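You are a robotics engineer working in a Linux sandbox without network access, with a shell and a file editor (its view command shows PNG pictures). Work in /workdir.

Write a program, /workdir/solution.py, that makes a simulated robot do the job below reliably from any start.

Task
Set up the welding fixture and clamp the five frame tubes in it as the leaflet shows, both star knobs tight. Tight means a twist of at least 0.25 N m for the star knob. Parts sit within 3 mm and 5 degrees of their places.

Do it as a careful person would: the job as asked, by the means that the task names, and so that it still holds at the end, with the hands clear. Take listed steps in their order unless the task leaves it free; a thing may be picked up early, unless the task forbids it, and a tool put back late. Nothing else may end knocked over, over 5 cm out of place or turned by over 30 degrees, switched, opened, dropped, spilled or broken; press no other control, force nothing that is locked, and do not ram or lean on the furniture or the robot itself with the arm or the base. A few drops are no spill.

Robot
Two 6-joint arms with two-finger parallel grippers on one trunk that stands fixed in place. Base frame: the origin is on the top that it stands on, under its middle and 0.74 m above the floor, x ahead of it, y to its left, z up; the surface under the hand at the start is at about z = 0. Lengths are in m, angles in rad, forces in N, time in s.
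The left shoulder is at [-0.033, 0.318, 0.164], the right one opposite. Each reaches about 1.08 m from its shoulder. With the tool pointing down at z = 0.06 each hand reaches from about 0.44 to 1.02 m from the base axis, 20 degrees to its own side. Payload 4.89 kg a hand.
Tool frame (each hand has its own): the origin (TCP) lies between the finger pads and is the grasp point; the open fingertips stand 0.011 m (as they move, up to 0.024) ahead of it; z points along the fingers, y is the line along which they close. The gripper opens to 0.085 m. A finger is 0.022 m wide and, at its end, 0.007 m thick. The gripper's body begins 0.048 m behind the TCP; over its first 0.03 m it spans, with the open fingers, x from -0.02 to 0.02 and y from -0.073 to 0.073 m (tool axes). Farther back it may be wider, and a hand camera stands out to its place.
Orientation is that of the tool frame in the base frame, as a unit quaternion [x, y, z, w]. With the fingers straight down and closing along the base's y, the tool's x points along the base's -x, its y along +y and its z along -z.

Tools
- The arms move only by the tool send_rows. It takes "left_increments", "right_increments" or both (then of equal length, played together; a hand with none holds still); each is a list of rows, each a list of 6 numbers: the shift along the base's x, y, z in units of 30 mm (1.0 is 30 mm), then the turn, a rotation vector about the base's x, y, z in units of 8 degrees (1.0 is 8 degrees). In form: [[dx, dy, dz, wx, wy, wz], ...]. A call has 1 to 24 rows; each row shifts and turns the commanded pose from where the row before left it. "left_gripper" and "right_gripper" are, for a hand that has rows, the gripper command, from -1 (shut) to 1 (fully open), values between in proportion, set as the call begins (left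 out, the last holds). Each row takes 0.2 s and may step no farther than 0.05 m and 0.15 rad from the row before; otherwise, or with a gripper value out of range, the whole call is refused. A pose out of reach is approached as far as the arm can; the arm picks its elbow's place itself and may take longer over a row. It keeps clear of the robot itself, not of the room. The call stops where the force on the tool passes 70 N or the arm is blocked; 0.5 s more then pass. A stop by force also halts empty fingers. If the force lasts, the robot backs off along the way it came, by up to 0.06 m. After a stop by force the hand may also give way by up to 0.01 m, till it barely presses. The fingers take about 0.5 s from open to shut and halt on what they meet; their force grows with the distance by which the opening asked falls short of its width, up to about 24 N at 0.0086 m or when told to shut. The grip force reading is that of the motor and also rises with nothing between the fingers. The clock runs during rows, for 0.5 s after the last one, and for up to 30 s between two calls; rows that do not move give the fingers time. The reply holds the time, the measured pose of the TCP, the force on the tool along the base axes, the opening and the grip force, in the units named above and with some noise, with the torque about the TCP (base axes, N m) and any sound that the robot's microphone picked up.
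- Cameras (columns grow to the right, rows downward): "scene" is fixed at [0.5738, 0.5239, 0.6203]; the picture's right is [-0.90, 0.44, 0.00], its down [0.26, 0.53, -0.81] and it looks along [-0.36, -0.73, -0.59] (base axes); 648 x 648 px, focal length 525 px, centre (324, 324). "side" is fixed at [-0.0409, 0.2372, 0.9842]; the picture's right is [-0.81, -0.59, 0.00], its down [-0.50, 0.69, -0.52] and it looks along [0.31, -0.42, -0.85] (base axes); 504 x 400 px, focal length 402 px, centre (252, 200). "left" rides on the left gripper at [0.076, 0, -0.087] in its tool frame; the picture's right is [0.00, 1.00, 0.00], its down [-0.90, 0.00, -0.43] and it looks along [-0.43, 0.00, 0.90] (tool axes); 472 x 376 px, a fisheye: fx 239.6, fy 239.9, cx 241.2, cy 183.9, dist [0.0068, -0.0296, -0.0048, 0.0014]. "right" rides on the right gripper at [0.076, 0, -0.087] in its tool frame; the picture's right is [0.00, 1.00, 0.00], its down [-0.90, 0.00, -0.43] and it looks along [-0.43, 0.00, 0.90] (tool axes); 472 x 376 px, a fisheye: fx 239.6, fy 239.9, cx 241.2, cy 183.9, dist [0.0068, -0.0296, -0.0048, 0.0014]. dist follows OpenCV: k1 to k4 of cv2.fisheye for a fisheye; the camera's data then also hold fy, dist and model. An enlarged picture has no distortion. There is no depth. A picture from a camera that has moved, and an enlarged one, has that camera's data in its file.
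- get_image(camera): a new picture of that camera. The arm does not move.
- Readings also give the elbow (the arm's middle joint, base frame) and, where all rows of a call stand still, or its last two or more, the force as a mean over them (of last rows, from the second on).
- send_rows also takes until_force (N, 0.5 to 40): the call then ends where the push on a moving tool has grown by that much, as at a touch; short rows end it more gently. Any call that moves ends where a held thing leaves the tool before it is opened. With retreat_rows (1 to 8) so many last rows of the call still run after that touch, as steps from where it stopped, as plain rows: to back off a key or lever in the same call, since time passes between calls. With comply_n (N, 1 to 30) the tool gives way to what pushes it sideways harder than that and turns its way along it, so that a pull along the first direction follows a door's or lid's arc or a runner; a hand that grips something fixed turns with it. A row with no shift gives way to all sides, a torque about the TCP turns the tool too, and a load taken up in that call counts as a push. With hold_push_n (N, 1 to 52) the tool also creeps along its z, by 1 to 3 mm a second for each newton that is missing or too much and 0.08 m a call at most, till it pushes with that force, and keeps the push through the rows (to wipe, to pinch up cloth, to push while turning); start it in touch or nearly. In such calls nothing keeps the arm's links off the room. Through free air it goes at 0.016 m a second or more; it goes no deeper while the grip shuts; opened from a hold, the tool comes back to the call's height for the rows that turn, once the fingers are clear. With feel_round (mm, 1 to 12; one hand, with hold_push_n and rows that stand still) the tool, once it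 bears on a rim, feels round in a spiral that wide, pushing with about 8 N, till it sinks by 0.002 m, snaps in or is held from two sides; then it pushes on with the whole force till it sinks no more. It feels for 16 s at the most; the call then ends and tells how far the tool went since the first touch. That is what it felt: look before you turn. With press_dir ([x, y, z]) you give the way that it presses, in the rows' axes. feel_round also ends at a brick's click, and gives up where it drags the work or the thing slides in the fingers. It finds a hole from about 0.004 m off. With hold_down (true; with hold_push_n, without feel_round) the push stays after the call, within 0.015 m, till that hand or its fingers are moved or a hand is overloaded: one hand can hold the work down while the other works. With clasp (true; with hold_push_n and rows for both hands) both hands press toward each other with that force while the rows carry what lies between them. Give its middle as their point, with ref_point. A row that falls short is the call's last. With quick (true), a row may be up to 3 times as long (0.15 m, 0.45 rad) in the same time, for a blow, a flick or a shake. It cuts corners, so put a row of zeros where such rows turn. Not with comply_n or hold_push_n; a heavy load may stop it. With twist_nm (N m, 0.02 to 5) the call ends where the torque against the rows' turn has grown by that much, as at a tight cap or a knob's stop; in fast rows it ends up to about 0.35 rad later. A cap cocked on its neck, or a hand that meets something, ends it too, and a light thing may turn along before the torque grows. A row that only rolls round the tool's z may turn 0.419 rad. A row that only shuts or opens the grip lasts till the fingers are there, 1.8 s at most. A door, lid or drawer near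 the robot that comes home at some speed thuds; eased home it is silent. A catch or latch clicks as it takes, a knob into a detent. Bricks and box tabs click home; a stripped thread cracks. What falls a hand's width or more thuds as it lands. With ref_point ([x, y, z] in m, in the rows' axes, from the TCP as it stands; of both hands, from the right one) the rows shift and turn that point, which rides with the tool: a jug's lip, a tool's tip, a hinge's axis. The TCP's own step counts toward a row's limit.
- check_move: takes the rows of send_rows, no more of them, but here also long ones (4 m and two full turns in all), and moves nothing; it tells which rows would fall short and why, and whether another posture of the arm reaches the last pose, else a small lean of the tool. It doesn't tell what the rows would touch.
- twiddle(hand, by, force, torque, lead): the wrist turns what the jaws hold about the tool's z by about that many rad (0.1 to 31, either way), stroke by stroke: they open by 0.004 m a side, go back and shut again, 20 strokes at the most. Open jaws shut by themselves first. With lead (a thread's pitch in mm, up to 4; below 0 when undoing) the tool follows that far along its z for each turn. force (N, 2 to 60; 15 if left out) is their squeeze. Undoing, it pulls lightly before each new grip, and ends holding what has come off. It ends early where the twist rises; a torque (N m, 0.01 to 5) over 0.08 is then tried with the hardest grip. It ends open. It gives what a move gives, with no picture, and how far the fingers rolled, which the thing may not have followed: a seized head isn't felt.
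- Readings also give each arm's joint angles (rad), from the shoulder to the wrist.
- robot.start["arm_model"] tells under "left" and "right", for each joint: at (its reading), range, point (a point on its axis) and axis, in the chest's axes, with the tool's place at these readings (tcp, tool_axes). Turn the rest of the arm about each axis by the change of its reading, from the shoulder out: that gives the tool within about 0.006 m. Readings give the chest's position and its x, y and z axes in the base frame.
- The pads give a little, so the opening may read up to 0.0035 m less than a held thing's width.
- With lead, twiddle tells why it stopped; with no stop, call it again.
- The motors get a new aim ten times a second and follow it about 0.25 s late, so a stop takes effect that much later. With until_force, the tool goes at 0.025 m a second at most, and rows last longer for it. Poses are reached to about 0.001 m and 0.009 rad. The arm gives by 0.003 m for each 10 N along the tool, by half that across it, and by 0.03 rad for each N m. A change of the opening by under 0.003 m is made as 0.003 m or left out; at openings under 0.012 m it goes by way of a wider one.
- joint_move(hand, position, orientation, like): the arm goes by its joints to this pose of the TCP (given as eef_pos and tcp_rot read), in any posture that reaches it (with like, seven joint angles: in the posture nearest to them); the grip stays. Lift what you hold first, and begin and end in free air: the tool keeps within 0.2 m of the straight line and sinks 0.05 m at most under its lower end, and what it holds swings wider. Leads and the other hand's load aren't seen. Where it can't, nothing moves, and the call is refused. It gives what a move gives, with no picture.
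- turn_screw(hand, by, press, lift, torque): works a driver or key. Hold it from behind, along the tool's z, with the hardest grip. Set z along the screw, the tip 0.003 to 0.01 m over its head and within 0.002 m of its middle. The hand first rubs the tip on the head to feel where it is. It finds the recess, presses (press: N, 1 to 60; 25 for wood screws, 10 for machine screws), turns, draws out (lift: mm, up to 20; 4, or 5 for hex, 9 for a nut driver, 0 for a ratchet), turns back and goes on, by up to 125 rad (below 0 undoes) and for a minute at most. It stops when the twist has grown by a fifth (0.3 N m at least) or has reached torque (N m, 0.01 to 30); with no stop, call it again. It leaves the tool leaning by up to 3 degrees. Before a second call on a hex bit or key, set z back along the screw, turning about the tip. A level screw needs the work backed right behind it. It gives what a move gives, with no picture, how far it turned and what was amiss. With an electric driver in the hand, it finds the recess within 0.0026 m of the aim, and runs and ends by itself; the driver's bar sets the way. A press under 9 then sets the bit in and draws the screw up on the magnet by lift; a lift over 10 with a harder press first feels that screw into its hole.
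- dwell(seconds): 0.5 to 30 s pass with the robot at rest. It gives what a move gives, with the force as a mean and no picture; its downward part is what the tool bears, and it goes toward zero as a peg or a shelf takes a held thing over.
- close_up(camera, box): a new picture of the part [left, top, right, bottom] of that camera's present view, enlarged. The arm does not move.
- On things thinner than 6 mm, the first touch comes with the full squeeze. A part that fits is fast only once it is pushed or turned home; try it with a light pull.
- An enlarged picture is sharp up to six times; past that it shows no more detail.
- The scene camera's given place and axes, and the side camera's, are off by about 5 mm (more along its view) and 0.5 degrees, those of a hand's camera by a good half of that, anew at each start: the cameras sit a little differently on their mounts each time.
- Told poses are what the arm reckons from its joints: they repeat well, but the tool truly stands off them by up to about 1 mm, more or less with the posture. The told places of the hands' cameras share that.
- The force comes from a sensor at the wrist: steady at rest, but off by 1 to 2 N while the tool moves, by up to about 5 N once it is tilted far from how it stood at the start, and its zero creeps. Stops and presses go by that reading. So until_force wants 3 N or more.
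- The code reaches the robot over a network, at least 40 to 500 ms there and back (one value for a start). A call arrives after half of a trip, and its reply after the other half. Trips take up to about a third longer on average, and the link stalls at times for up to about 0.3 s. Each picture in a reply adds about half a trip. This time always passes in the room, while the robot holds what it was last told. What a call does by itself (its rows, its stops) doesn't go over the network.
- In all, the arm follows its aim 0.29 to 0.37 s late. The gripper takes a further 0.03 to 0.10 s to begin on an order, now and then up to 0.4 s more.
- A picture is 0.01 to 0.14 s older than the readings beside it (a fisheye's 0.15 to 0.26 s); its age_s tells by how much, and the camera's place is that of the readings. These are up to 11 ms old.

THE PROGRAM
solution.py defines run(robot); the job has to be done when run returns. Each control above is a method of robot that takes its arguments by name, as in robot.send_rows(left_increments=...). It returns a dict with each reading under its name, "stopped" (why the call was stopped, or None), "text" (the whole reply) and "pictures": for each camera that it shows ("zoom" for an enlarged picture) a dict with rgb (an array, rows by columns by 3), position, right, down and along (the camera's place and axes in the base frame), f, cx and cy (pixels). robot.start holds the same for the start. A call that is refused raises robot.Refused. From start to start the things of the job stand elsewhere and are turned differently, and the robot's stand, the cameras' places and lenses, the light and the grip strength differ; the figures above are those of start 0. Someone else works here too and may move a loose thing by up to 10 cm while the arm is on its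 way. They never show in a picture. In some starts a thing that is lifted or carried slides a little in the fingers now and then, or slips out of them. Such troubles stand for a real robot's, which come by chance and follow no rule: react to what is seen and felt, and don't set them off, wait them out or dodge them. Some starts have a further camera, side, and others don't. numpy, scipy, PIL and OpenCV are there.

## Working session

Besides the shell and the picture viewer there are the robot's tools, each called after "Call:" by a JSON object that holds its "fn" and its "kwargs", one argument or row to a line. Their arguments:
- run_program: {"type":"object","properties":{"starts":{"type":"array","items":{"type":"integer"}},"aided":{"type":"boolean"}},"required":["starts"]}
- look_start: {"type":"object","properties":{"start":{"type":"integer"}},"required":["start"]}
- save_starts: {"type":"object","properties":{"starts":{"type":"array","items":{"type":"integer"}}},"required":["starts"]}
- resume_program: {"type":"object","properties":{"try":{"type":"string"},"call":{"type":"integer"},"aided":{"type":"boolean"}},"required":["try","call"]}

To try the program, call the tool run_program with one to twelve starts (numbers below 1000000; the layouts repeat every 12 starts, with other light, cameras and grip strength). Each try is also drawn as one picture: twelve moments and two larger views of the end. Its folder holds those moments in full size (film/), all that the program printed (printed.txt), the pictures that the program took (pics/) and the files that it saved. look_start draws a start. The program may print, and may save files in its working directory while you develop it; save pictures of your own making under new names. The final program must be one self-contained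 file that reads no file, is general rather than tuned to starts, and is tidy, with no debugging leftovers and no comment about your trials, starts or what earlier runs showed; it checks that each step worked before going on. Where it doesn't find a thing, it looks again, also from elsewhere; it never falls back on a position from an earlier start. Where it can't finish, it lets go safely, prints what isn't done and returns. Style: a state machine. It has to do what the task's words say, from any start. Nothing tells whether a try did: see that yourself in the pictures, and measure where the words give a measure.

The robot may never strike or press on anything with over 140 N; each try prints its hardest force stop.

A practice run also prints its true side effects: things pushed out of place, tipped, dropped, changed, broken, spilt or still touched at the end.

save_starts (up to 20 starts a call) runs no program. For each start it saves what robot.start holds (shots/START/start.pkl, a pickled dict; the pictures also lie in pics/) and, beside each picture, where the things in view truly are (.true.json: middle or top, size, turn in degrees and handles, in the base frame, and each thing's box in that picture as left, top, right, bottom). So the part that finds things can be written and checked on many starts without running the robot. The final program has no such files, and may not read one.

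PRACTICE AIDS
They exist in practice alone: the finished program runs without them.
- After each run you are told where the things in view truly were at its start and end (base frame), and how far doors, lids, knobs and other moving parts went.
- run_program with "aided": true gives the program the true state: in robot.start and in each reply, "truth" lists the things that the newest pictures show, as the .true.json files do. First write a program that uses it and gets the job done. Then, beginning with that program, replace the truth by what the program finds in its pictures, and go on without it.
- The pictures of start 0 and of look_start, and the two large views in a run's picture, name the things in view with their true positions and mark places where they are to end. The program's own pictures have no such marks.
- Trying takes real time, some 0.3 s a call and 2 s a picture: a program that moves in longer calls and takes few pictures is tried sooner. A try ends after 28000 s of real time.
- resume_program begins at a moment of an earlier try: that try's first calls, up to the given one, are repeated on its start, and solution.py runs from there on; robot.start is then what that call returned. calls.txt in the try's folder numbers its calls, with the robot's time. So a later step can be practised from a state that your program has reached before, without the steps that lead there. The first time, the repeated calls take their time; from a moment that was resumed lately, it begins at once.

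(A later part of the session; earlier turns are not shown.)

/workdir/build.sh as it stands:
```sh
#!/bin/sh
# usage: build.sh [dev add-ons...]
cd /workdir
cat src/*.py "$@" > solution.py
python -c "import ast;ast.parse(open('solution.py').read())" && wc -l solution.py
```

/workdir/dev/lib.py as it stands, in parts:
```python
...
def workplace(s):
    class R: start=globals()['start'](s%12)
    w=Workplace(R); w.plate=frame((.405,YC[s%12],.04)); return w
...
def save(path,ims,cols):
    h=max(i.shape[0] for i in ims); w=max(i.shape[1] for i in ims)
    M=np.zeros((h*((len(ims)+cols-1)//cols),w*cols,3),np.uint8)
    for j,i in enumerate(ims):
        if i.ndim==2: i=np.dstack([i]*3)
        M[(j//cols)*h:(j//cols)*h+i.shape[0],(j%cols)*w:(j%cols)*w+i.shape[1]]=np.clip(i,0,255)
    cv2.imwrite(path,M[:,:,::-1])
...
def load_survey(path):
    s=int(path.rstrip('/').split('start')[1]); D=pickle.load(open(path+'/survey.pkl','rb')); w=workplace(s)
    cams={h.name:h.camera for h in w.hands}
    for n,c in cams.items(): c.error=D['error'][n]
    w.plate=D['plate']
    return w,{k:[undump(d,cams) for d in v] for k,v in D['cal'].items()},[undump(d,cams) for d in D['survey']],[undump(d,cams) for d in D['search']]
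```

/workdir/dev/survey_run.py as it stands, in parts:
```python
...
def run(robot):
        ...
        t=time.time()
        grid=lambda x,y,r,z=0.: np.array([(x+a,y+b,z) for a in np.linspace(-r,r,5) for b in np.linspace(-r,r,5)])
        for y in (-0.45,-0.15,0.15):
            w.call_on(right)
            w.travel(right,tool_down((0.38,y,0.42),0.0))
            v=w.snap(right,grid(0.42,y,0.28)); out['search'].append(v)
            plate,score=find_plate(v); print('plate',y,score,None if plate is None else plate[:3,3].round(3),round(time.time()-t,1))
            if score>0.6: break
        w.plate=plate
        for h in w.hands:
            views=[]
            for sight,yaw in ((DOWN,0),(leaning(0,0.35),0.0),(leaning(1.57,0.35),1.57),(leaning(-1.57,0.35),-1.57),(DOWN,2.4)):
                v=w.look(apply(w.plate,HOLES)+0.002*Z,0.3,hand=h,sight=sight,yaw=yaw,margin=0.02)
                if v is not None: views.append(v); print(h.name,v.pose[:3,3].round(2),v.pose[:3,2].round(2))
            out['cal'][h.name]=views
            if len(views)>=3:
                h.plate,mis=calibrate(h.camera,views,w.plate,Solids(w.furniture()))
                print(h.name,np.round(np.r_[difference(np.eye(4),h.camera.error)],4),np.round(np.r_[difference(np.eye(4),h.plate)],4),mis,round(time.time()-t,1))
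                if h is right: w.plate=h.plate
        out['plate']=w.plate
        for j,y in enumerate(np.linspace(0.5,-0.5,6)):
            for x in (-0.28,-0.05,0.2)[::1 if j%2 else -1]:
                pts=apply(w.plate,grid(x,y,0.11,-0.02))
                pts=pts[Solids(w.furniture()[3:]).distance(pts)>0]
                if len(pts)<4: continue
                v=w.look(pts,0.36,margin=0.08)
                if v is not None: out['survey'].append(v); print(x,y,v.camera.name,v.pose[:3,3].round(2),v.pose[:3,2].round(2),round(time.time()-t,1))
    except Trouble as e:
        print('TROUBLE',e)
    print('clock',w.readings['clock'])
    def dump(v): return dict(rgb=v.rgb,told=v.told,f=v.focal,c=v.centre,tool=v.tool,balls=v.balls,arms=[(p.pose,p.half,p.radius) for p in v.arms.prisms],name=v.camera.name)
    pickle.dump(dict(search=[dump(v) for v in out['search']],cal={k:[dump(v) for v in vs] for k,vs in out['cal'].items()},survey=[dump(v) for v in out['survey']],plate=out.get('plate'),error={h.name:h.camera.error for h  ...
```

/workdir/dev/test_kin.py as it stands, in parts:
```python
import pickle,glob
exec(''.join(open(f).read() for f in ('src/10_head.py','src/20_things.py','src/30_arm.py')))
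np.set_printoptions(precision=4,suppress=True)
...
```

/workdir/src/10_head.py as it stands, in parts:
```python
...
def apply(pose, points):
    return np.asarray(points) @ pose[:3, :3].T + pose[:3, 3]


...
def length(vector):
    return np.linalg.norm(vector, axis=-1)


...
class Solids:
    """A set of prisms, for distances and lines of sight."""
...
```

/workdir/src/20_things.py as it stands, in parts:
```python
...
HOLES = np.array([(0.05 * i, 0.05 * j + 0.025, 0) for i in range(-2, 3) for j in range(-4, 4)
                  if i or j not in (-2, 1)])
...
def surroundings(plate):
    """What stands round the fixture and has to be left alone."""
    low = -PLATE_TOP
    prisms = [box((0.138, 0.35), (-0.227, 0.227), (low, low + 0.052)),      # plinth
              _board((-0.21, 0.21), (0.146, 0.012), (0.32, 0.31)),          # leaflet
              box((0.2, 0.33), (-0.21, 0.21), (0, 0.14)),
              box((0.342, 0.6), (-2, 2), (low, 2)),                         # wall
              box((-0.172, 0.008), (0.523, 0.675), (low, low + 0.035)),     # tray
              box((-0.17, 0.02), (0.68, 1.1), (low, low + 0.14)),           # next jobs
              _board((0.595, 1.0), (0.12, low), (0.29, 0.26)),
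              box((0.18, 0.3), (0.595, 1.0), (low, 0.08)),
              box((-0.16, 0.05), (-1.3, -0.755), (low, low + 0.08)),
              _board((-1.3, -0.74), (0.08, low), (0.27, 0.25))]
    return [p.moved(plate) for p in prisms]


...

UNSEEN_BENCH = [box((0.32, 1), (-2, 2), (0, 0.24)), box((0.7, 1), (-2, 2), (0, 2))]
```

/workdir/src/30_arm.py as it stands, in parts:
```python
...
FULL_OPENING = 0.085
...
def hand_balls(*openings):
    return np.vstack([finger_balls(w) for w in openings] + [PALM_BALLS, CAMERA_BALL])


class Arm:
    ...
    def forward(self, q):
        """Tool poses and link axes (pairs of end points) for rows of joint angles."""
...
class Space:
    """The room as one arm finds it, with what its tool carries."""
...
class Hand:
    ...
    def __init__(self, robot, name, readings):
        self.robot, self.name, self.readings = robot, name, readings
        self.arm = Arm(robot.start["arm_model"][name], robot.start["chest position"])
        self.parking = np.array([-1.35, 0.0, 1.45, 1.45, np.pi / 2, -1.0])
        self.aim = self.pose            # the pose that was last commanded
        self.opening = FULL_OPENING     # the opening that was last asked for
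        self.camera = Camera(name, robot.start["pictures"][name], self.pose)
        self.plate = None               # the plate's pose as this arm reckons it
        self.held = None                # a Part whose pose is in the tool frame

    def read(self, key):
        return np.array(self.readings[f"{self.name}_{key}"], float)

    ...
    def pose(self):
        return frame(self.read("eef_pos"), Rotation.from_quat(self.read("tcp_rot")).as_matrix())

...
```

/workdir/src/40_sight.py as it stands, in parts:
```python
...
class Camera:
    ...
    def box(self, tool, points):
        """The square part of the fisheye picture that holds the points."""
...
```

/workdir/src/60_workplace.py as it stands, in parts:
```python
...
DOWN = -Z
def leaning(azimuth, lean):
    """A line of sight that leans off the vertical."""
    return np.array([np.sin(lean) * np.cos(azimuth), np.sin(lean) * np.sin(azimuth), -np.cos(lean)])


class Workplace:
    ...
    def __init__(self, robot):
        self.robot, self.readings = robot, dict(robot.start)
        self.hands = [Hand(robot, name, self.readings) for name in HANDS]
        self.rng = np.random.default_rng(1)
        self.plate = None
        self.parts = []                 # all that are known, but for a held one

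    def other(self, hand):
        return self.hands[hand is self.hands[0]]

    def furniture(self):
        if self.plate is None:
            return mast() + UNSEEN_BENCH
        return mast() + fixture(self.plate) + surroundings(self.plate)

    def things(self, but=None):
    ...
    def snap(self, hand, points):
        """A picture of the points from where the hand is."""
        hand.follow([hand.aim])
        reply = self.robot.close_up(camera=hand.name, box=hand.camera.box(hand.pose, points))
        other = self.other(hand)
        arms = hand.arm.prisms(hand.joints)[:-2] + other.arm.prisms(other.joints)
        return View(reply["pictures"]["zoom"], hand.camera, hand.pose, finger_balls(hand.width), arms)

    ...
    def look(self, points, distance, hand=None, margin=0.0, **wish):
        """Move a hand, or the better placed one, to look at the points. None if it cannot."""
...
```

```bash
cd /workdir && python - <<'E'
p='src/20_things.py'; s=open(p).read()
s=s.replace('''              box((0.342, 0.6), (-2, 2), (low, 2)),                         # wall
''','''              box((0.342, 0.6), (-2, 2), (low, 2)),                         # walls
              box((-1, 0.6), (1.33, 2), (low, 2)),
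''')
s=s.replace("UNSEEN_BENCH = [box((0.32, 1), (-2, 2), (0, 0.24)), box((0.7, 1), (-2, 2), (0, 2))]",
"UNSEEN_BENCH = [box((0.32, 1), (-2, 2), (0, 0.24)), box((0.7, 1), (-2, 2), (0, 2)), box((-1, 1), (0.72, 2), (0, 2))]")
open(p,'w').write(s)
p='src/30_arm.py'; s=open(p).read()
s=s.replace("        self.parking = np.array([-1.35, 0.0, 1.45, 1.45, np.pi / 2, -1.0])\n","        self.parking = None             # the posture in which it waits\n")
open(p,'w').write(s)
p='src/60_workplace.py'; s=open(p).read()
s=s.replace('''        self.parts = []                 # all that are known, but for a held one
''','''        self.parts = []                 # all that are known, but for a held one
        self.choose_parking()

    def choose_parking(self):
        """Each arm waits turned as far to its own side as the room allows."""
        postures = np.array([(turned, -0.1, 1.55, 1.45, np.pi / 2, turned / 2) for turned in np.linspace(-1.4, 0, 15)])
        for hand in self.hands:
            slack = Space(hand.arm, Solids(self.furniture()), hand_balls(FULL_OPENING)).slack(postures)
            hand.parking = postures[np.argmax(np.minimum(slack, 0))]
''')
open(p,'w').write(s)
p='dev/survey_run.py'; s=open(p).read()
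a=s.index("            for sight,yaw in"); b=s.index("                if v is not None: views.append")
s=s[:a]+'''            for x,y,sight,yaw in ((-0.03,-0.13,DOWN,0.0),(0.05,-0.13,leaning(1.57,0.3),1.57),(0,0,leaning(0,0.5),0.0),(0.05,0.13,DOWN,-1.57),(-0.03,0.13,leaning(-1.57,0.3),-2.8)):
                v=w.look(apply(w.plate,HOLES[length(HOLES-(x,y,0))<0.11])+0.002*Z,0.22,hand=h,sight=sight,yaw=yaw,margin=0.02)
                if v is not None and x==0: out['search']+= [v,w.snap(h,apply(w.plate,HOLES[18:20]))]
'''+s[b:]
s=s.replace("        w.plate=plate\n","        w.plate=plate; w.choose_parking(); print([h.parking[0] for h in w.hands])\n")
s=s.replace("print(x,y,v.camera.name,v.pose[:3,3].round(2),v.pose[:3,2].round(2),round(time.time()-t,1))","pass").replace("; print(h.name,v.pose[:3,3].round(2),v.pose[:3,2].round(2))","")
s=s.replace("    print('clock'","    print(len(out['survey']),time.time()-t,'clock'")
open(p,'w').write(s)
E
./build.sh dev/survey_run.py
cat > /tmp/a.py <<'E'
exec(open('dev/lib.py').read())
w,cal,sur,sea=load_survey('runs/010_start3')
save('v/a.png',[v.rgb for v in sur],4)
for s in (3,4):
  w=workplace(s)
  print([(h.parking[0],h.arm.forward(h.parking)[0][0,:3,3]) for h in w.hands]); w.choose_parking()
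  print([(h.parking[0],h.arm.forward(h.parking)[0][0,:3,3]) for h in w.hands])
E
python /tmp/a.py
```

```text
1059 solution.py
[(np.float64(-1.4), array([ 0.268 , -0.8373,  0.3922])), (np.float64(-0.7), array([0.488 , 0.6054, 0.3922]))]
[(np.float64(-1.4), array([ 0.268 , -0.8373,  0.3922])), (np.float64(-1.4), array([0.268 , 0.8375, 0.3922]))]
[(np.float64(-1.4), array([ 0.268 , -0.8374,  0.3922])), (np.float64(-0.7), array([0.488 , 0.6053, 0.3922]))]
[(np.float64(-1.4), array([ 0.268 , -0.8374,  0.3922])), (np.float64(-0.7), array([0.488 , 0.6053, 0.3922]))]
```

View /workdir/v/a.png

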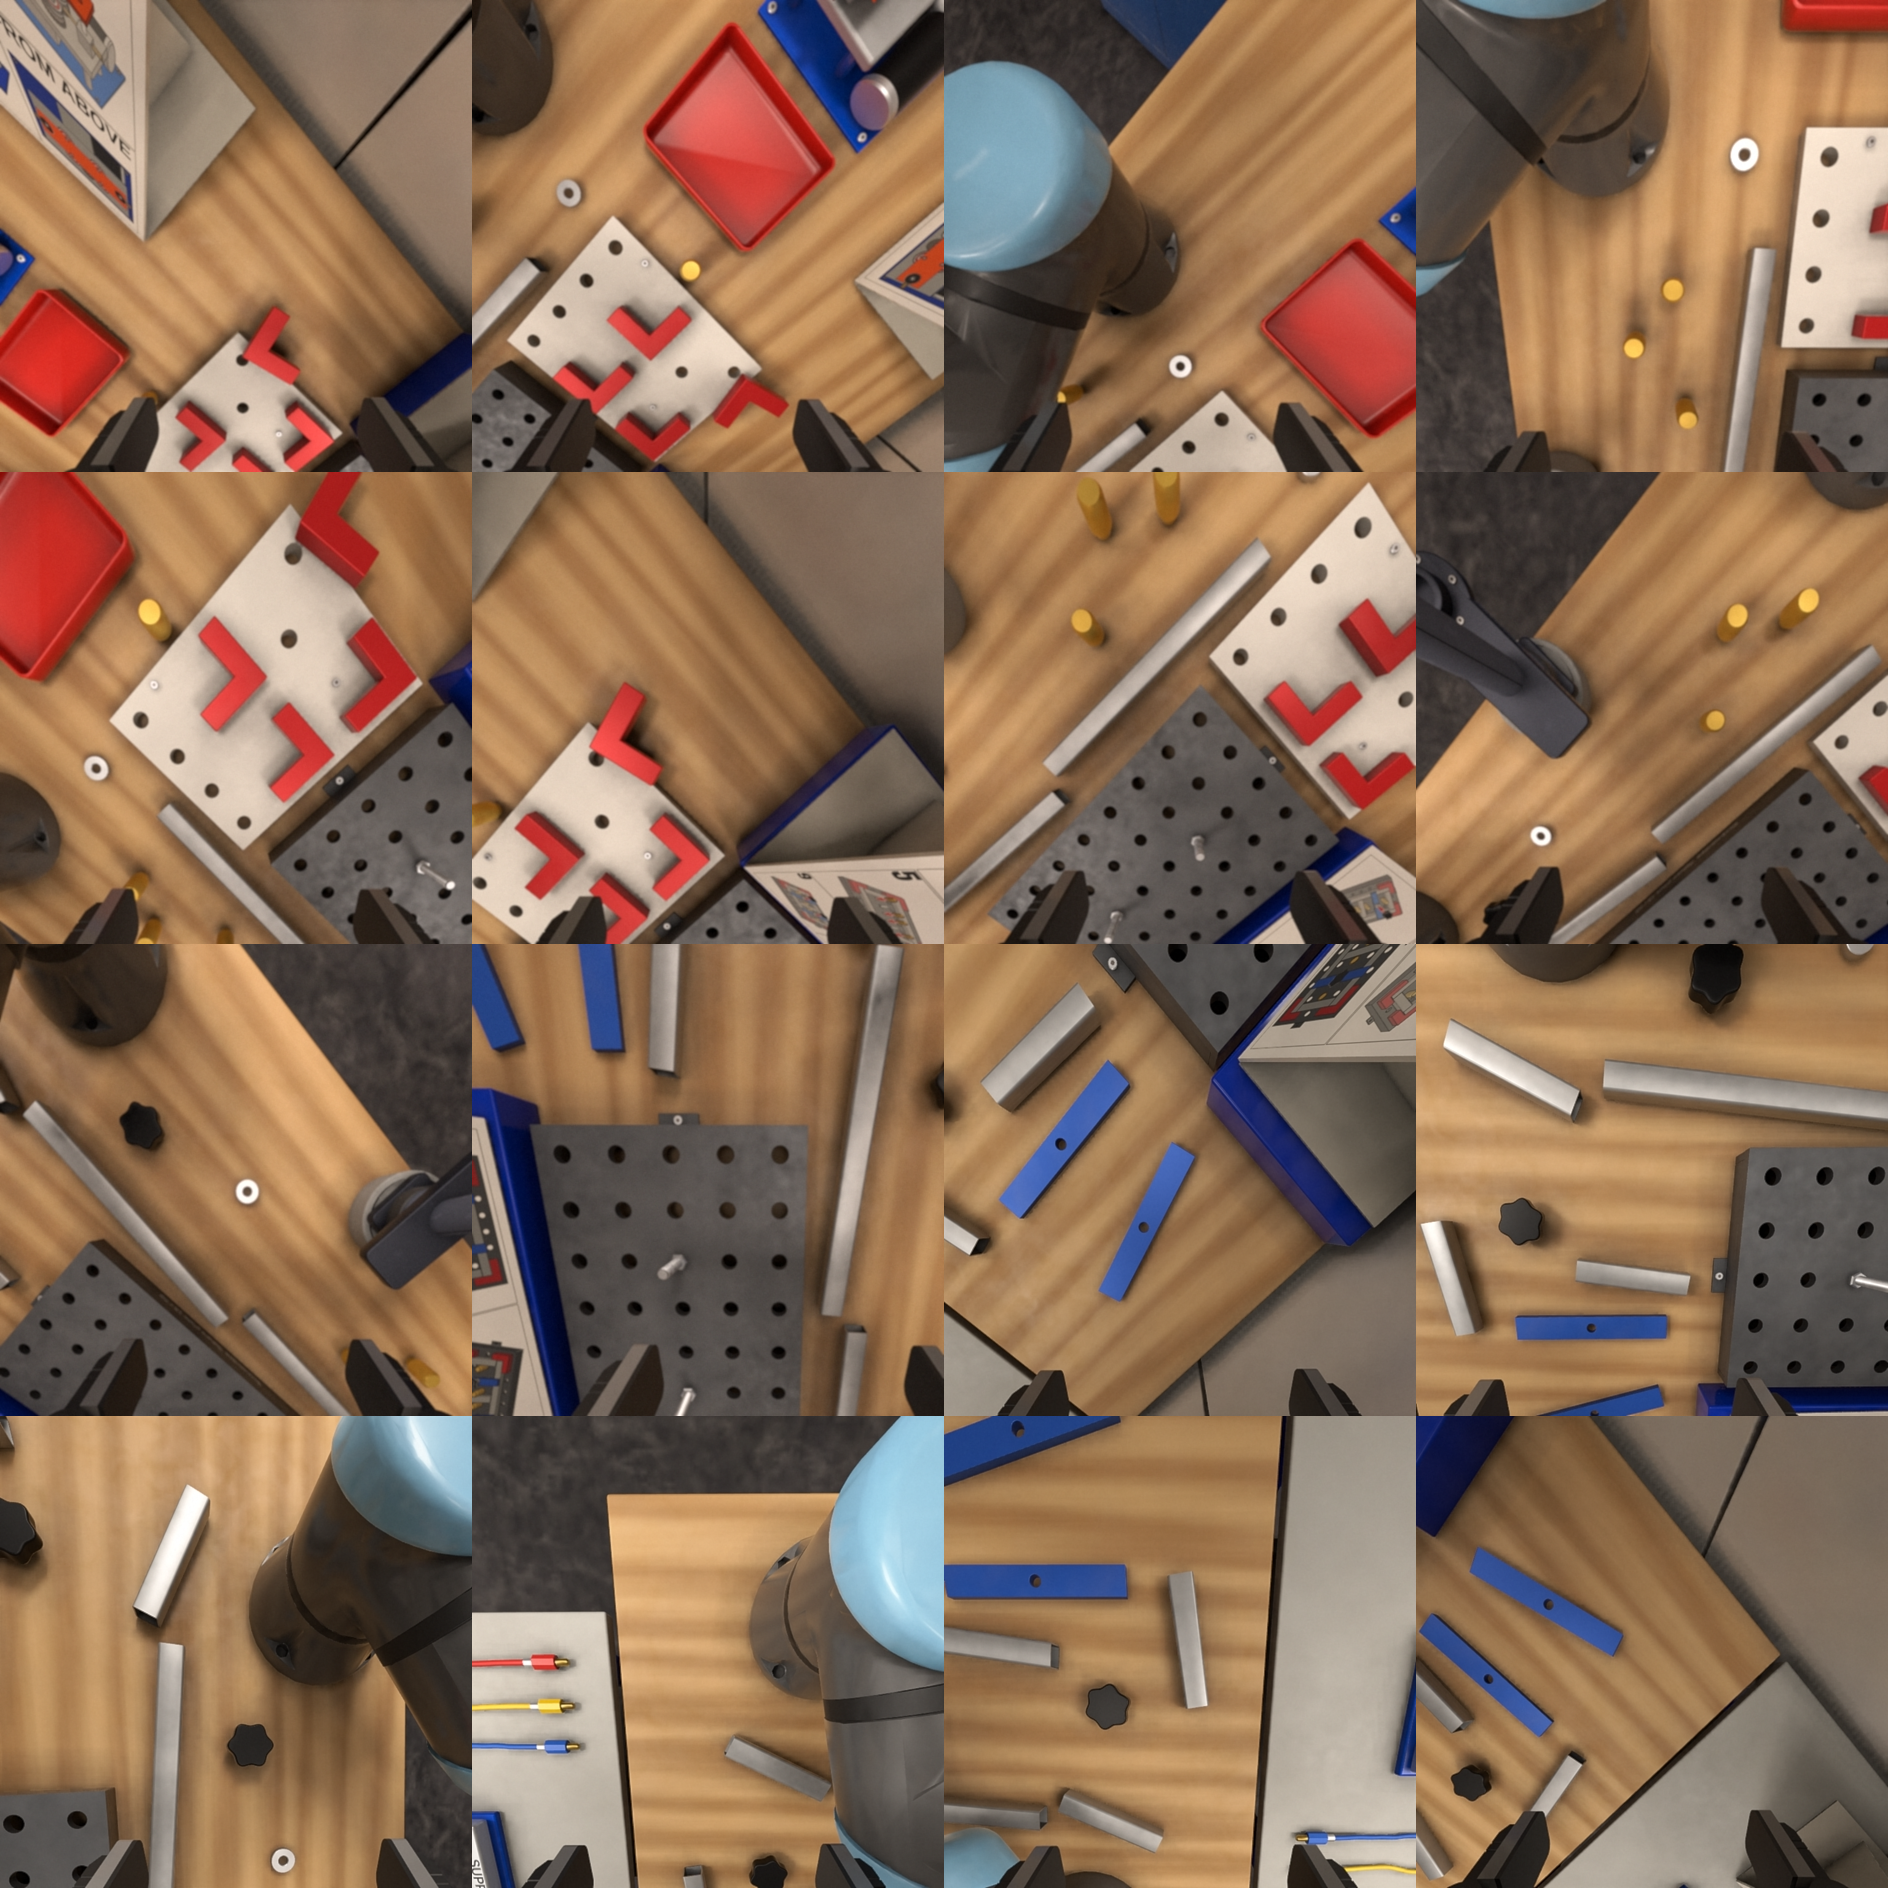

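Call:
{"fn": "run_program", "kwargs": {
  "starts": [0,1,2,3,4,5,6,7,8,9,10,11]
}}

```text
start 0: the program ran to its end; ended at 156 s after 91 calls; force stops 0; side effects: none; picture: runs/011_start0/film.png
truly, at the start (base frame, m): corner block middle [0.377, 0.045, 0.022], turned -90.0 degrees; corner block middle [0.377, -0.06, 0.022], turned -90.0 degrees; corner block middle [0.638, -0.007, 0.019], turned 79.0 degrees; corner block middle [0.482, -0.06, 0.022], turned -90.0 degrees; stop pin middle [0.123, 0.025, 0.026], turned 50.0 degrees; stop pin middle [0.598, 0.095, 0.026], turned 173.0 degrees; stop pin middle [0.573, -0.061, 0.026], turned 86.0 degrees; stop pin middle [0.24, -0.19, 0.026], turned 90.0 degrees; long tube middle [0.126, -0.205, 0.013], turned -66.0 degrees; long tube middle [0.219, -0.544, 0.013], turned -83.0 degrees; short tube middle [0.312, -0.601, 0.013], turned 55.0 degrees; short tube middle [0.315, -0.865, 0.013], turned -72.0 degrees; short tube middle [0.393, -0.652, 0.013], turned -95.0 degrees; clamp bar middle [0.468, -0.649, 0.005], turned -90.0 degrees; thick washer middle [0.213, -0.759, 0.004], turned 160.0 degrees; clamp bar middle [0.597, -0.668, 0.005], turned -162.0 degrees
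truly, at the end (base frame, m): corner block middle [0.377, 0.045, 0.022], turned -90.0 degrees; corner block middle [0.377, -0.06, 0.022], turned -90.0 degrees; corner block middle [0.638, -0.007, 0.019], turned 79.0 degrees; corner block middle [0.482, -0.06, 0.022], turned -90.0 degrees; stop pin middle [0.123, 0.025, 0.026], turned 50.0 degrees; stop pin middle [0.598, 0.095, 0.026], turned 173.0 degrees; stop pin middle [0.573, -0.061, 0.026], turned 86.0 degrees; stop pin middle [0.24, -0.19, 0.026], turned 90.0 degrees; long tube middle [0.126, -0.205, 0.013], turned -66.0 degrees; long tube middle [0.219, -0.544, 0.013], turned -83.0 degrees; short tube middle [0.312, -0.601, 0.013], turned 55.0 degrees; short tube middle [0.315, -0.865, 0.013], turned -72.0 degrees; short tube middle [0.393, -0.652, 0.013], turned -95.0 degrees; clamp bar middle [0.468, -0.649, 0.005], turned -90.0 degrees; thick washer middle [0.213, -0.759, 0.004], turned 160.0 degrees; clamp bar middle [0.597, -0.668, 0.005], turned -162.0 degrees
plate -0.45 0.97714424 [ 0.41  -0.347  0.04 ] 7.9
[np.float64(-1.4), np.float64(-0.7)]
right [ 0.0027 -0.0005 -0.003   0.0037  0.0036  0.0015] [ 4.051e-01 -3.403e-01  3.970e-02 -7.000e-04  3.200e-03 -4.000e-04] 0.00017336402068463918 31.2
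left [-0.0023 -0.     -0.0035  0.0016 -0.0016 -0.0037] [ 4.037e-01 -3.399e-01  3.900e-02 -4.000e-04  1.000e-03 -1.000e-03] 0.0001711285526637266 66.0
16 147.1395127773285 clock 155.6

start 1: the program crashed; ended at 185 s after 88 calls; force stops 0; side effects: none; picture: runs/011_start1/film.png
truly, at the start (base frame, m): corner block middle [0.162, -0.253, 0.019], turned -8.0 degrees; corner block middle [0.377, -0.16, 0.022], turned -90.0 degrees; corner block middle [0.659, -0.134, 0.019], turned 98.0 degrees; corner block middle [0.482, -0.16, 0.022], turned -90.0 degrees; stop pin middle [0.547, -0.028, 0.026], turned 36.0 degrees; stop pin middle [0.515, 0.026, 0.012], turned -29.0 degrees; stop pin middle [0.447, 0.093, 0.012], turned -157.0 degrees; stop pin middle [0.119, -0.086, 0.026], turned 171.0 degrees; long tube middle [0.227, -0.273, 0.013], turned -89.0 degrees; long tube middle [0.235, -0.643, 0.013], turned -85.0 degrees; short tube middle [0.145, -0.827, 0.013], turned -83.0 degrees; short tube middle [0.167, -0.547, 0.013], turned 97.0 degrees; short tube middle [0.349, -0.875, 0.013], turned -26.0 degrees; clamp bar middle [0.455, -0.772, 0.005], turned -90.0 degrees; thick washer middle [0.227, -0.852, 0.004], turned -156.0 degrees; clamp bar middle [0.563, -0.741, 0.005], turned -59.0 degrees
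truly, at the end (base frame, m): corner block middle [0.162, -0.253, 0.019], turned -8.0 degrees; corner block middle [0.377, -0.16, 0.022], turned -90.0 degrees; corner block middle [0.659, -0.134, 0.019], turned 98.0 degrees; corner block middle [0.482, -0.16, 0.022], turned -90.0 degrees; stop pin middle [0.547, -0.028, 0.026], turned 36.0 degrees; stop pin middle [0.515, 0.026, 0.012], turned -29.0 degrees; stop pin middle [0.447, 0.093, 0.012], turned -157.0 degrees; stop pin middle [0.119, -0.086, 0.026], turned 171.0 degrees; long tube middle [0.227, -0.273, 0.013], turned -89.0 degrees; long tube middle [0.235, -0.643, 0.013], turned -85.0 degrees; short tube middle [0.145, -0.827, 0.013], turned -83.0 degrees; short tube middle [0.167, -0.547, 0.013], turned 97.0 degrees; short tube middle [0.349, -0.875, 0.013], turned -26.0 degrees; clamp bar middle [0.455, -0.772, 0.005], turned -90.0 degrees; thick washer middle [0.227, -0.852, 0.004], turned -156.0 degrees; clamp bar middle [0.563, -0.741, 0.005], turned -59.0 degrees
plate -0.45 0.9702507 [ 0.411 -0.44   0.04 ] 10.9
[np.float64(-1.4), np.float64(-0.7)]
right [ 0.0039 -0.0027 -0.0043 -0.0011 -0.0057  0.0015] [ 4.057e-01 -4.401e-01  3.990e-02 -1.000e-04  1.000e-04 -1.100e-03] 0.0001322095395384636 36.8
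left [ 0.0005 -0.0017 -0.0041  0.0028 -0.0017  0.0036] [ 4.046e-01 -4.391e-01  3.900e-02  3.500e-03 -1.000e-04  9.000e-04] 0.00013717587560780633 74.3
Traceback (most recent call last):
  File "solution.py", line 1053, in run
    v=w.look(pts,0.36,margin=0.08)
  File "solution.py", line 1013, in look
    options = [(*self.viewpoint(h, points, distance, **wish), h) for h in ([hand] if hand else self.hands)]
                 ~~~~~~~~~~~~~~^^^^^^^^^^^^^^^^^^^^^^^^^^^^^
  File "solution.py", line 998, in viewpoint
    allowed[allowed] = Space(hand.arm, solids, hand_balls(FULL_OPENING)).slack(q[allowed]) > 0
                       ~~~~~~~~~~~~~~~~~~~~~~~~~~~~~~~~~~~~~~~~~~~~~~~~~~~~~~~^^^^^^^^^^^^
  File "solution.py", line 546, in slack
    tool, links = self.arm.clearance(q, self.carried, self.solids)
                  ~~~~~~~~~~~~~~~~~~^^^^^^^^^^^^^^^^^^^^^^^^^^^^^^
  File "solution.py", line 508, in clearance
    gaps = np.minimum(solids.distance(middles), middles[..., 2]) - radii
                      ~~~~~~~~~~~~~~~^^^^^^^^^
  File "solution.py", line 154, in distance
    for k in np.flatnonzero(np.all((low < flat.max(0)) & (high > flat.min(0)), axis=1)):
                                          ~~~~~~~~^^^
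ValueError: zero-size array to reduction operation maximum which has no identity

start 2: the program ran to its end; ended at 199 s after 97 calls; force stops 0; side effects: none; picture: runs/011_start2/film.png
truly, at the start (base frame, m): corner block middle [0.105, 0.072, 0.019], turned 61.0 degrees; corner block middle [0.377, 0.19, 0.022], turned -90.0 degrees; corner block middle [0.606, 0.222, 0.019], turned 179.0 degrees; corner block middle [0.482, 0.19, 0.022], turned -90.0 degrees; stop pin middle [0.546, 0.308, 0.026], turned -165.0 degrees; stop pin middle [0.409, 0.403, 0.012], turned -3.0 degrees; stop pin middle [0.173, -0.05, 0.026], turned 58.0 degrees; stop pin middle [0.102, 0.21, 0.026], turned 62.0 degrees; long tube middle [0.231, 0.092, 0.013], turned -90.0 degrees; long tube middle [0.23, -0.262, 0.013], turned -93.0 degrees; short tube middle [0.135, -0.235, 0.013], turned 95.0 degrees; short tube middle [0.303, -0.42, 0.013], turned -102.0 degrees; short tube middle [0.4, -0.403, 0.013], turned -92.0 degrees; clamp bar middle [0.48, -0.617, 0.005], turned 1.0 degrees; thick washer middle [0.222, -0.546, 0.004], turned -104.0 degrees; clamp bar middle [0.595, -0.464, 0.005], turned 32.0 degrees
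truly, at the end (base frame, m): corner block middle [0.105, 0.072, 0.019], turned 61.0 degrees; corner block middle [0.377, 0.19, 0.022], turned -90.0 degrees; corner block middle [0.606, 0.222, 0.019], turned 179.0 degrees; corner block middle [0.482, 0.19, 0.022], turned -90.0 degrees; stop pin middle [0.546, 0.308, 0.026], turned -165.0 degrees; stop pin middle [0.409, 0.403, 0.012], turned -3.0 degrees; stop pin middle [0.173, -0.05, 0.026], turned 58.0 degrees; stop pin middle [0.102, 0.21, 0.026], turned 62.0 degrees; long tube middle [0.231, 0.092, 0.013], turned -90.0 degrees; long tube middle [0.23, -0.262, 0.013], turned -93.0 degrees; short tube middle [0.135, -0.235, 0.013], turned 95.0 degrees; short tube middle [0.303, -0.42, 0.013], turned -102.0 degrees; short tube middle [0.4, -0.403, 0.013], turned -92.0 degrees; clamp bar middle [0.48, -0.617, 0.005], turned 1.0 degrees; thick washer middle [0.222, -0.546, 0.004], turned -104.0 degrees; clamp bar middle [0.595, -0.464, 0.005], turned 32.0 degrees
plate -0.45 0.5074574 [ 0.404 -0.285  0.04 ] 6.2
plate -0.15 0.9745194 [ 0.401 -0.088  0.04 ] 13.0
[np.float64(-1.4), np.float64(-1.4)]
right [-0.0025  0.0037 -0.0021 -0.001  -0.0018 -0.0008] [ 4.04e-01 -8.95e-02  3.99e-02 -1.00e-04  2.50e-03  1.00e-04] 0.0001375231636718251 44.0
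left [ 0.002   0.0001  0.0012  0.0004 -0.0048 -0.0034] [ 4.055e-01 -9.030e-02  3.860e-02 -1.000e-04  1.300e-03 -9.000e-04] 0.00016168960295923044 84.0
16 171.61264967918396 clock 198.6

start 3: the program ran to its end; ended at 206 s after 98 calls; force stops 0; side effects: none; picture: runs/011_start3/film.png
truly, at the start (base frame, m): corner block middle [0.377, 0.345, 0.022], turned -90.0 degrees; corner block middle [0.377, 0.24, 0.022], turned -90.0 degrees; corner block middle [0.558, 0.35, 0.02], turned 103.0 degrees; corner block middle [0.482, 0.24, 0.022], turned -90.0 degrees; stop pin middle [0.159, 0.115, 0.026], turned -102.0 degrees; stop pin middle [0.101, 0.195, 0.026], turned -49.0 degrees; stop pin middle [0.14, 0.252, 0.026], turned 74.0 degrees; stop pin middle [0.371, 0.421, 0.026], turned -128.0 degrees; long tube middle [0.226, 0.13, 0.013], turned -93.0 degrees; long tube middle [0.231, -0.214, 0.013], turned -96.0 degrees; short tube middle [0.211, -0.46, 0.013], turned -116.0 degrees; short tube middle [0.404, -0.349, 0.013], turned -98.0 degrees; short tube middle [0.406, -0.551, 0.013], turned 8.0 degrees; clamp bar middle [0.466, -0.398, 0.005], turned -90.0 degrees; thick washer middle [0.106, -0.148, 0.004], turned -152.0 degrees; clamp bar middle [0.583, -0.398, 0.005], turned -74.0 degrees
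truly, at the end (base frame, m): corner block middle [0.377, 0.345, 0.022], turned -90.0 degrees; corner block middle [0.377, 0.24, 0.022], turned -90.0 degrees; corner block middle [0.558, 0.35, 0.02], turned 103.0 degrees; corner block middle [0.482, 0.24, 0.022], turned -90.0 degrees; stop pin middle [0.159, 0.115, 0.026], turned -102.0 degrees; stop pin middle [0.14, 0.252, 0.026], turned 74.0 degrees; stop pin middle [0.371, 0.421, 0.026], turned -128.0 degrees; long tube middle [0.226, 0.13, 0.013], turned -93.0 degrees; long tube middle [0.231, -0.214, 0.013], turned -96.0 degrees; short tube middle [0.211, -0.46, 0.013], turned -116.0 degrees; short tube middle [0.404, -0.349, 0.013], turned -98.0 degrees; short tube middle [0.406, -0.551, 0.013], turned 8.0 degrees; clamp bar middle [0.466, -0.398, 0.005], turned -90.0 degrees; thick washer middle [0.106, -0.148, 0.004], turned -152.0 degrees; clamp bar middle [0.583, -0.398, 0.005], turned -74.0 degrees; thick washer middle [0.21, 0.381, 0.004], turned -77.0 degrees
plate -0.45 0.41104412 [ 0.404 -0.238  0.04 ] 7.5
plate -0.15 0.98045886 [ 0.404 -0.043  0.04 ] 14.4
[np.float64(-1.4), np.float64(-1.4)]
right [ 0.0014  0.0002  0.0001 -0.0039  0.0023  0.0059] [ 4.05e-01 -3.96e-02  4.01e-02 -3.00e-04  6.00e-04  2.00e-04] 0.0001528136289698813 45.6
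left [-0.0036  0.0006  0.0006  0.0013 -0.0017 -0.0014] [ 4.051e-01 -4.100e-02  3.910e-02  4.000e-04  2.000e-04 -5.000e-04] 0.00012073874997167505 87.5
16 182.01792287826538 clock 205.1

start 4: the program crashed; ended at 134 s after 75 calls; force stops 0; side effects: none; picture: runs/011_start4/film.png
truly, at the start (base frame, m): corner block middle [0.259, -0.079, 0.021], turned -77.0 degrees; corner block middle [0.377, -0.26, 0.022], turned -90.0 degrees; corner block middle [0.482, -0.155, 0.022], turned -90.0 degrees; corner block middle [0.627, -0.16, 0.019], turned 106.0 degrees; stop pin middle [0.364, -0.061, 0.026], turned -138.0 degrees; stop pin middle [0.104, -0.077, 0.026], turned 34.0 degrees; stop pin middle [0.45, -0.031, 0.026], turned 72.0 degrees; stop pin middle [0.056, -0.212, 0.026], turned -88.0 degrees; long tube middle [0.219, -0.374, 0.013], turned -95.0 degrees; long tube middle [0.231, -0.722, 0.013], turned -90.0 degrees; short tube middle [0.058, -0.779, 0.013], turned -88.0 degrees; short tube middle [0.106, -0.578, 0.013], turned -135.0 degrees; short tube middle [0.38, -0.858, 0.013], turned -82.0 degrees; clamp bar middle [0.455, -0.905, 0.005], turned -86.0 degrees; thick washer middle [0.315, -1.093, 0.004], turned 112.0 degrees; clamp bar middle [0.627, -0.937, 0.005], turned -49.0 degrees
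truly, at the end (base frame, m): corner block middle [0.259, -0.079, 0.021], turned -77.0 degrees; corner block middle [0.377, -0.26, 0.022], turned -90.0 degrees; corner block middle [0.482, -0.155, 0.022], turned -90.0 degrees; corner block middle [0.627, -0.16, 0.019], turned 106.0 degrees; stop pin middle [0.364, -0.061, 0.026], turned -138.0 degrees; stop pin middle [0.104, -0.077, 0.026], turned 34.0 degrees; stop pin middle [0.45, -0.031, 0.026], turned 72.0 degrees; stop pin middle [0.056, -0.212, 0.026], turned -88.0 degrees; long tube middle [0.219, -0.374, 0.013], turned -95.0 degrees; long tube middle [0.231, -0.722, 0.013], turned -90.0 degrees; short tube middle [0.058, -0.779, 0.013], turned -88.0 degrees; short tube middle [0.106, -0.578, 0.013], turned -135.0 degrees; short tube middle [0.38, -0.858, 0.013], turned -82.0 degrees; clamp bar middle [0.455, -0.905, 0.005], turned -86.0 degrees; thick washer middle [0.315, -1.093, 0.004], turned 112.0 degrees; clamp bar middle [0.627, -0.937, 0.005], turned -49.0 degrees
plate -0.45 0.97111493 [ 0.411 -0.541  0.04 ] 9.7
[np.float64(-1.4), np.float64(-0.7)]
right [ 0.004  -0.0021  0.0003  0.0004 -0.0025  0.0012] [ 4.069e-01 -5.389e-01  3.950e-02  1.400e-03 -3.000e-03 -5.000e-04] 0.0001742792816677997 36.2
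left [ 0.0005 -0.0009 -0.0035  0.0014  0.0006  0.0019] [ 4.054e-01 -5.406e-01  3.900e-02  5.000e-04 -1.000e-03 -2.000e-04] 0.00016232932271024794 73.7
Traceback (most recent call last):
  File "solution.py", line 1053, in run
    v=w.look(pts,0.36,margin=0.08)
  File "solution.py", line 1013, in look
    options = [(*self.viewpoint(h, points, distance, **wish), h) for h in ([hand] if hand else self.hands)]
                 ~~~~~~~~~~~~~~^^^^^^^^^^^^^^^^^^^^^^^^^^^^^
  File "solution.py", line 998, in viewpoint
    allowed[allowed] = Space(hand.arm, solids, hand_balls(FULL_OPENING)).slack(q[allowed]) > 0
                       ~~~~~~~~~~~~~~~~~~~~~~~~~~~~~~~~~~~~~~~~~~~~~~~~~~~~~~~^^^^^^^^^^^^
  File "solution.py", line 546, in slack
    tool, links = self.arm.clearance(q, self.carried, self.solids)
                  ~~~~~~~~~~~~~~~~~~^^^^^^^^^^^^^^^^^^^^^^^^^^^^^^
  File "solution.py", line 508, in clearance
    gaps = np.minimum(solids.distance(middles), middles[..., 2]) - radii
                      ~~~~~~~~~~~~~~~^^^^^^^^^
  File "solution.py", line 154, in distance
    for k in np.flatnonzero(np.all((low < flat.max(0)) & (high > flat.min(0)), axis=1)):
                                          ~~~~~~~~^^^
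ValueError: zero-size array to reduction operation maximum which has no identity

start 5: the program ran to its end; ended at 176 s after 95 calls; force stops 0; side effects: none; picture: runs/011_start5/film.png
truly, at the start (base frame, m): corner block middle [0.617, 0.251, 0.019], turned -126.0 degrees; corner block middle [0.377, 0.14, 0.022], turned -90.0 degrees; corner block middle [0.482, 0.245, 0.022], turned -90.0 degrees; corner block middle [0.623, 0.143, 0.019], turned 168.0 degrees; stop pin middle [0.464, 0.072, 0.026], turned -40.0 degrees; stop pin middle [0.172, 0.036, 0.026], turned 84.0 degrees; stop pin middle [0.112, -0.119, 0.026], turned -140.0 degrees; stop pin middle [0.402, 0.27, 0.03], turned 101.0 degrees; long tube middle [0.227, 0.059, 0.013], turned -90.0 degrees; long tube middle [0.24, -0.309, 0.013], turned -91.0 degrees; short tube middle [0.307, -0.476, 0.013], turned -98.0 degrees; short tube middle [0.106, -0.291, 0.013], turned 109.0 degrees; short tube middle [0.211, -0.663, 0.013], turned -4.0 degrees; clamp bar middle [0.44, -0.421, 0.005], turned -13.0 degrees; thick washer middle [0.173, -0.498, 0.004], turned -35.0 degrees; clamp bar middle [0.622, -0.535, 0.005], turned 153.0 degrees
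truly, at the end (base frame, m): corner block middle [0.617, 0.251, 0.019], turned -126.0 degrees; corner block middle [0.377, 0.14, 0.022], turned -90.0 degrees; corner block middle [0.482, 0.245, 0.022], turned -90.0 degrees; corner block middle [0.623, 0.143, 0.019], turned 168.0 degrees; stop pin middle [0.464, 0.072, 0.026], turned -40.0 degrees; stop pin middle [0.172, 0.036, 0.026], turned 84.0 degrees; stop pin middle [0.112, -0.119, 0.026], turned -140.0 degrees; stop pin middle [0.402, 0.27, 0.03], turned 101.0 degrees; long tube middle [0.227, 0.059, 0.013], turned -90.0 degrees; long tube middle [0.24, -0.309, 0.013], turned -91.0 degrees; short tube middle [0.307, -0.476, 0.013], turned -98.0 degrees; short tube middle [0.106, -0.291, 0.013], turned 109.0 degrees; short tube middle [0.211, -0.663, 0.013], turned -4.0 degrees; clamp bar middle [0.44, -0.421, 0.005], turned -13.0 degrees; thick washer middle [0.173, -0.498, 0.004], turned -35.0 degrees; clamp bar middle [0.622, -0.535, 0.005], turned 153.0 degrees
plate -0.45 0.61598545 [ 0.404 -0.139  0.04 ] 6.8
[np.float64(-1.4), np.float64(-1.4)]
right [ 0.0001  0.0005 -0.0002 -0.0039 -0.0032 -0.001 ] [ 0.4048 -0.1401  0.0392 -0.0013  0.0029 -0.0011] 0.00014954408483722437 37.3
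left [ 0.0045 -0.0023  0.0023  0.0028 -0.0067 -0.003 ] [ 4.065e-01 -1.406e-01  3.900e-02  1.000e-04 -1.400e-03  1.000e-04] 0.00014291166119806363 77.9
16 156.5827181339264 clock 176.3

start 6: the program crashed; ended at 178 s after 88 calls; force stops 0; side effects: none; picture: runs/011_start6/film.png
truly, at the start (base frame, m): corner block middle [0.377, -0.055, 0.022], turned -90.0 degrees; corner block middle [0.068, -0.159, 0.019], turned -46.0 degrees; corner block middle [0.56, -0.014, 0.019], turned 118.0 degrees; corner block middle [0.482, -0.16, 0.022], turned -90.0 degrees; stop pin middle [0.342, 0.039, 0.026], turned -118.0 degrees; stop pin middle [0.186, -0.031, 0.026], turned 106.0 degrees; stop pin middle [0.6, -0.149, 0.026], turned 3.0 degrees; stop pin middle [0.141, -0.293, 0.026], turned 169.0 degrees; long tube middle [0.231, -0.258, 0.013], turned -90.0 degrees; long tube middle [0.084, -0.64, 0.013], turned -112.0 degrees; short tube middle [0.215, -0.505, 0.013], turned 74.0 degrees; short tube middle [0.328, -0.854, 0.013], turned 10.0 degrees; short tube middle [0.511, -0.783, 0.013], turned 88.0 degrees; clamp bar middle [0.452, -0.734, 0.005], turned -97.0 degrees; thick washer middle [0.235, -0.641, 0.004], turned 7.0 degrees; clamp bar middle [0.622, -0.849, 0.005], turned 101.0 degrees
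truly, at the end (base frame, m): corner block middle [0.377, -0.055, 0.022], turned -90.0 degrees; corner block middle [0.068, -0.159, 0.019], turned -46.0 degrees; corner block middle [0.56, -0.014, 0.019], turned 118.0 degrees; corner block middle [0.482, -0.16, 0.022], turned -90.0 degrees; stop pin middle [0.342, 0.039, 0.026], turned -118.0 degrees; stop pin middle [0.186, -0.031, 0.026], turned 106.0 degrees; stop pin middle [0.6, -0.149, 0.026], turned 3.0 degrees; stop pin middle [0.141, -0.293, 0.026], turned 169.0 degrees; long tube middle [0.231, -0.258, 0.013], turned -90.0 degrees; long tube middle [0.084, -0.64, 0.013], turned -112.0 degrees; short tube middle [0.215, -0.505, 0.013], turned 74.0 degrees; short tube middle [0.328, -0.854, 0.013], turned 10.0 degrees; short tube middle [0.511, -0.783, 0.013], turned 88.0 degrees; clamp bar middle [0.452, -0.734, 0.005], turned -97.0 degrees; thick washer middle [0.235, -0.641, 0.004], turned 7.0 degrees; clamp bar middle [0.622, -0.849, 0.005], turned 101.0 degrees
plate -0.45 0.97385836 [ 0.404 -0.436  0.04 ] 10.7
[np.float64(-1.4), np.float64(-0.7)]
right [-0.0015  0.0024 -0.001  -0.0013 -0.0039  0.0031] [ 4.055e-01 -4.393e-01  4.040e-02  8.000e-04  1.000e-04  2.000e-03] 0.0001490128618485762 40.1
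left [-0.0034  0.0011 -0.0044 -0.006  -0.0024  0.0008] [ 4.045e-01 -4.402e-01  3.950e-02 -1.000e-04  5.000e-04 -2.000e-04] 0.0001056255505791181 76.0
Traceback (most recent call last):
  File "solution.py", line 1053, in run
    v=w.look(pts,0.36,margin=0.08)
  File "solution.py", line 1013, in look
    options = [(*self.viewpoint(h, points, distance, **wish), h) for h in ([hand] if hand else self.hands)]
                 ~~~~~~~~~~~~~~^^^^^^^^^^^^^^^^^^^^^^^^^^^^^
  File "solution.py", line 998, in viewpoint
    allowed[allowed] = Space(hand.arm, solids, hand_balls(FULL_OPENING)).slack(q[allowed]) > 0
                       ~~~~~~~~~~~~~~~~~~~~~~~~~~~~~~~~~~~~~~~~~~~~~~~~~~~~~~~^^^^^^^^^^^^
  File "solution.py", line 546, in slack
    tool, links = self.arm.clearance(q, self.carried, self.solids)
                  ~~~~~~~~~~~~~~~~~~^^^^^^^^^^^^^^^^^^^^^^^^^^^^^^
  File "solution.py", line 508, in clearance
    gaps = np.minimum(solids.distance(middles), middles[..., 2]) - radii
                      ~~~~~~~~~~~~~~~^^^^^^^^^
  File "solution.py", line 154, in distance
    for k in np.flatnonzero(np.all((low < flat.max(0)) & (high > flat.min(0)), axis=1)):
                                          ~~~~~~~~^^^
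ValueError: zero-size array to reduction operation maximum which has no identity

start 7: the program crashed; ended at 127 s after 74 calls; force stops 0; side effects: none; picture: runs/011_start7/film.png
truly, at the start (base frame, m): corner block middle [0.377, -0.155, 0.022], turned -90.0 degrees; corner block middle [0.59, -0.206, 0.019], turned -109.0 degrees; corner block middle [0.506, -0.06, 0.019], turned -139.0 degrees; corner block middle [0.482, -0.26, 0.022], turned -90.0 degrees; stop pin middle [0.176, -0.127, 0.026], turned 173.0 degrees; stop pin middle [0.344, -0.322, 0.026], turned -16.0 degrees; stop pin middle [0.173, -0.568, 0.026], turned 136.0 degrees; stop pin middle [0.155, -0.496, 0.026], turned 161.0 degrees; long tube middle [0.224, -0.315, 0.013], turned -89.0 degrees; long tube middle [0.135, -0.799, 0.013], turned 9.0 degrees; short tube middle [0.476, -1.057, 0.013], turned 13.0 degrees; short tube middle [0.376, -0.813, 0.013], turned -37.0 degrees; short tube middle [0.335, -0.967, 0.013], turned 171.0 degrees; clamp bar middle [0.46, -0.88, 0.005], turned -90.0 degrees; thick washer middle [0.222, -0.874, 0.004], turned 66.0 degrees; clamp bar middle [0.593, -0.915, 0.005], turned -71.0 degrees
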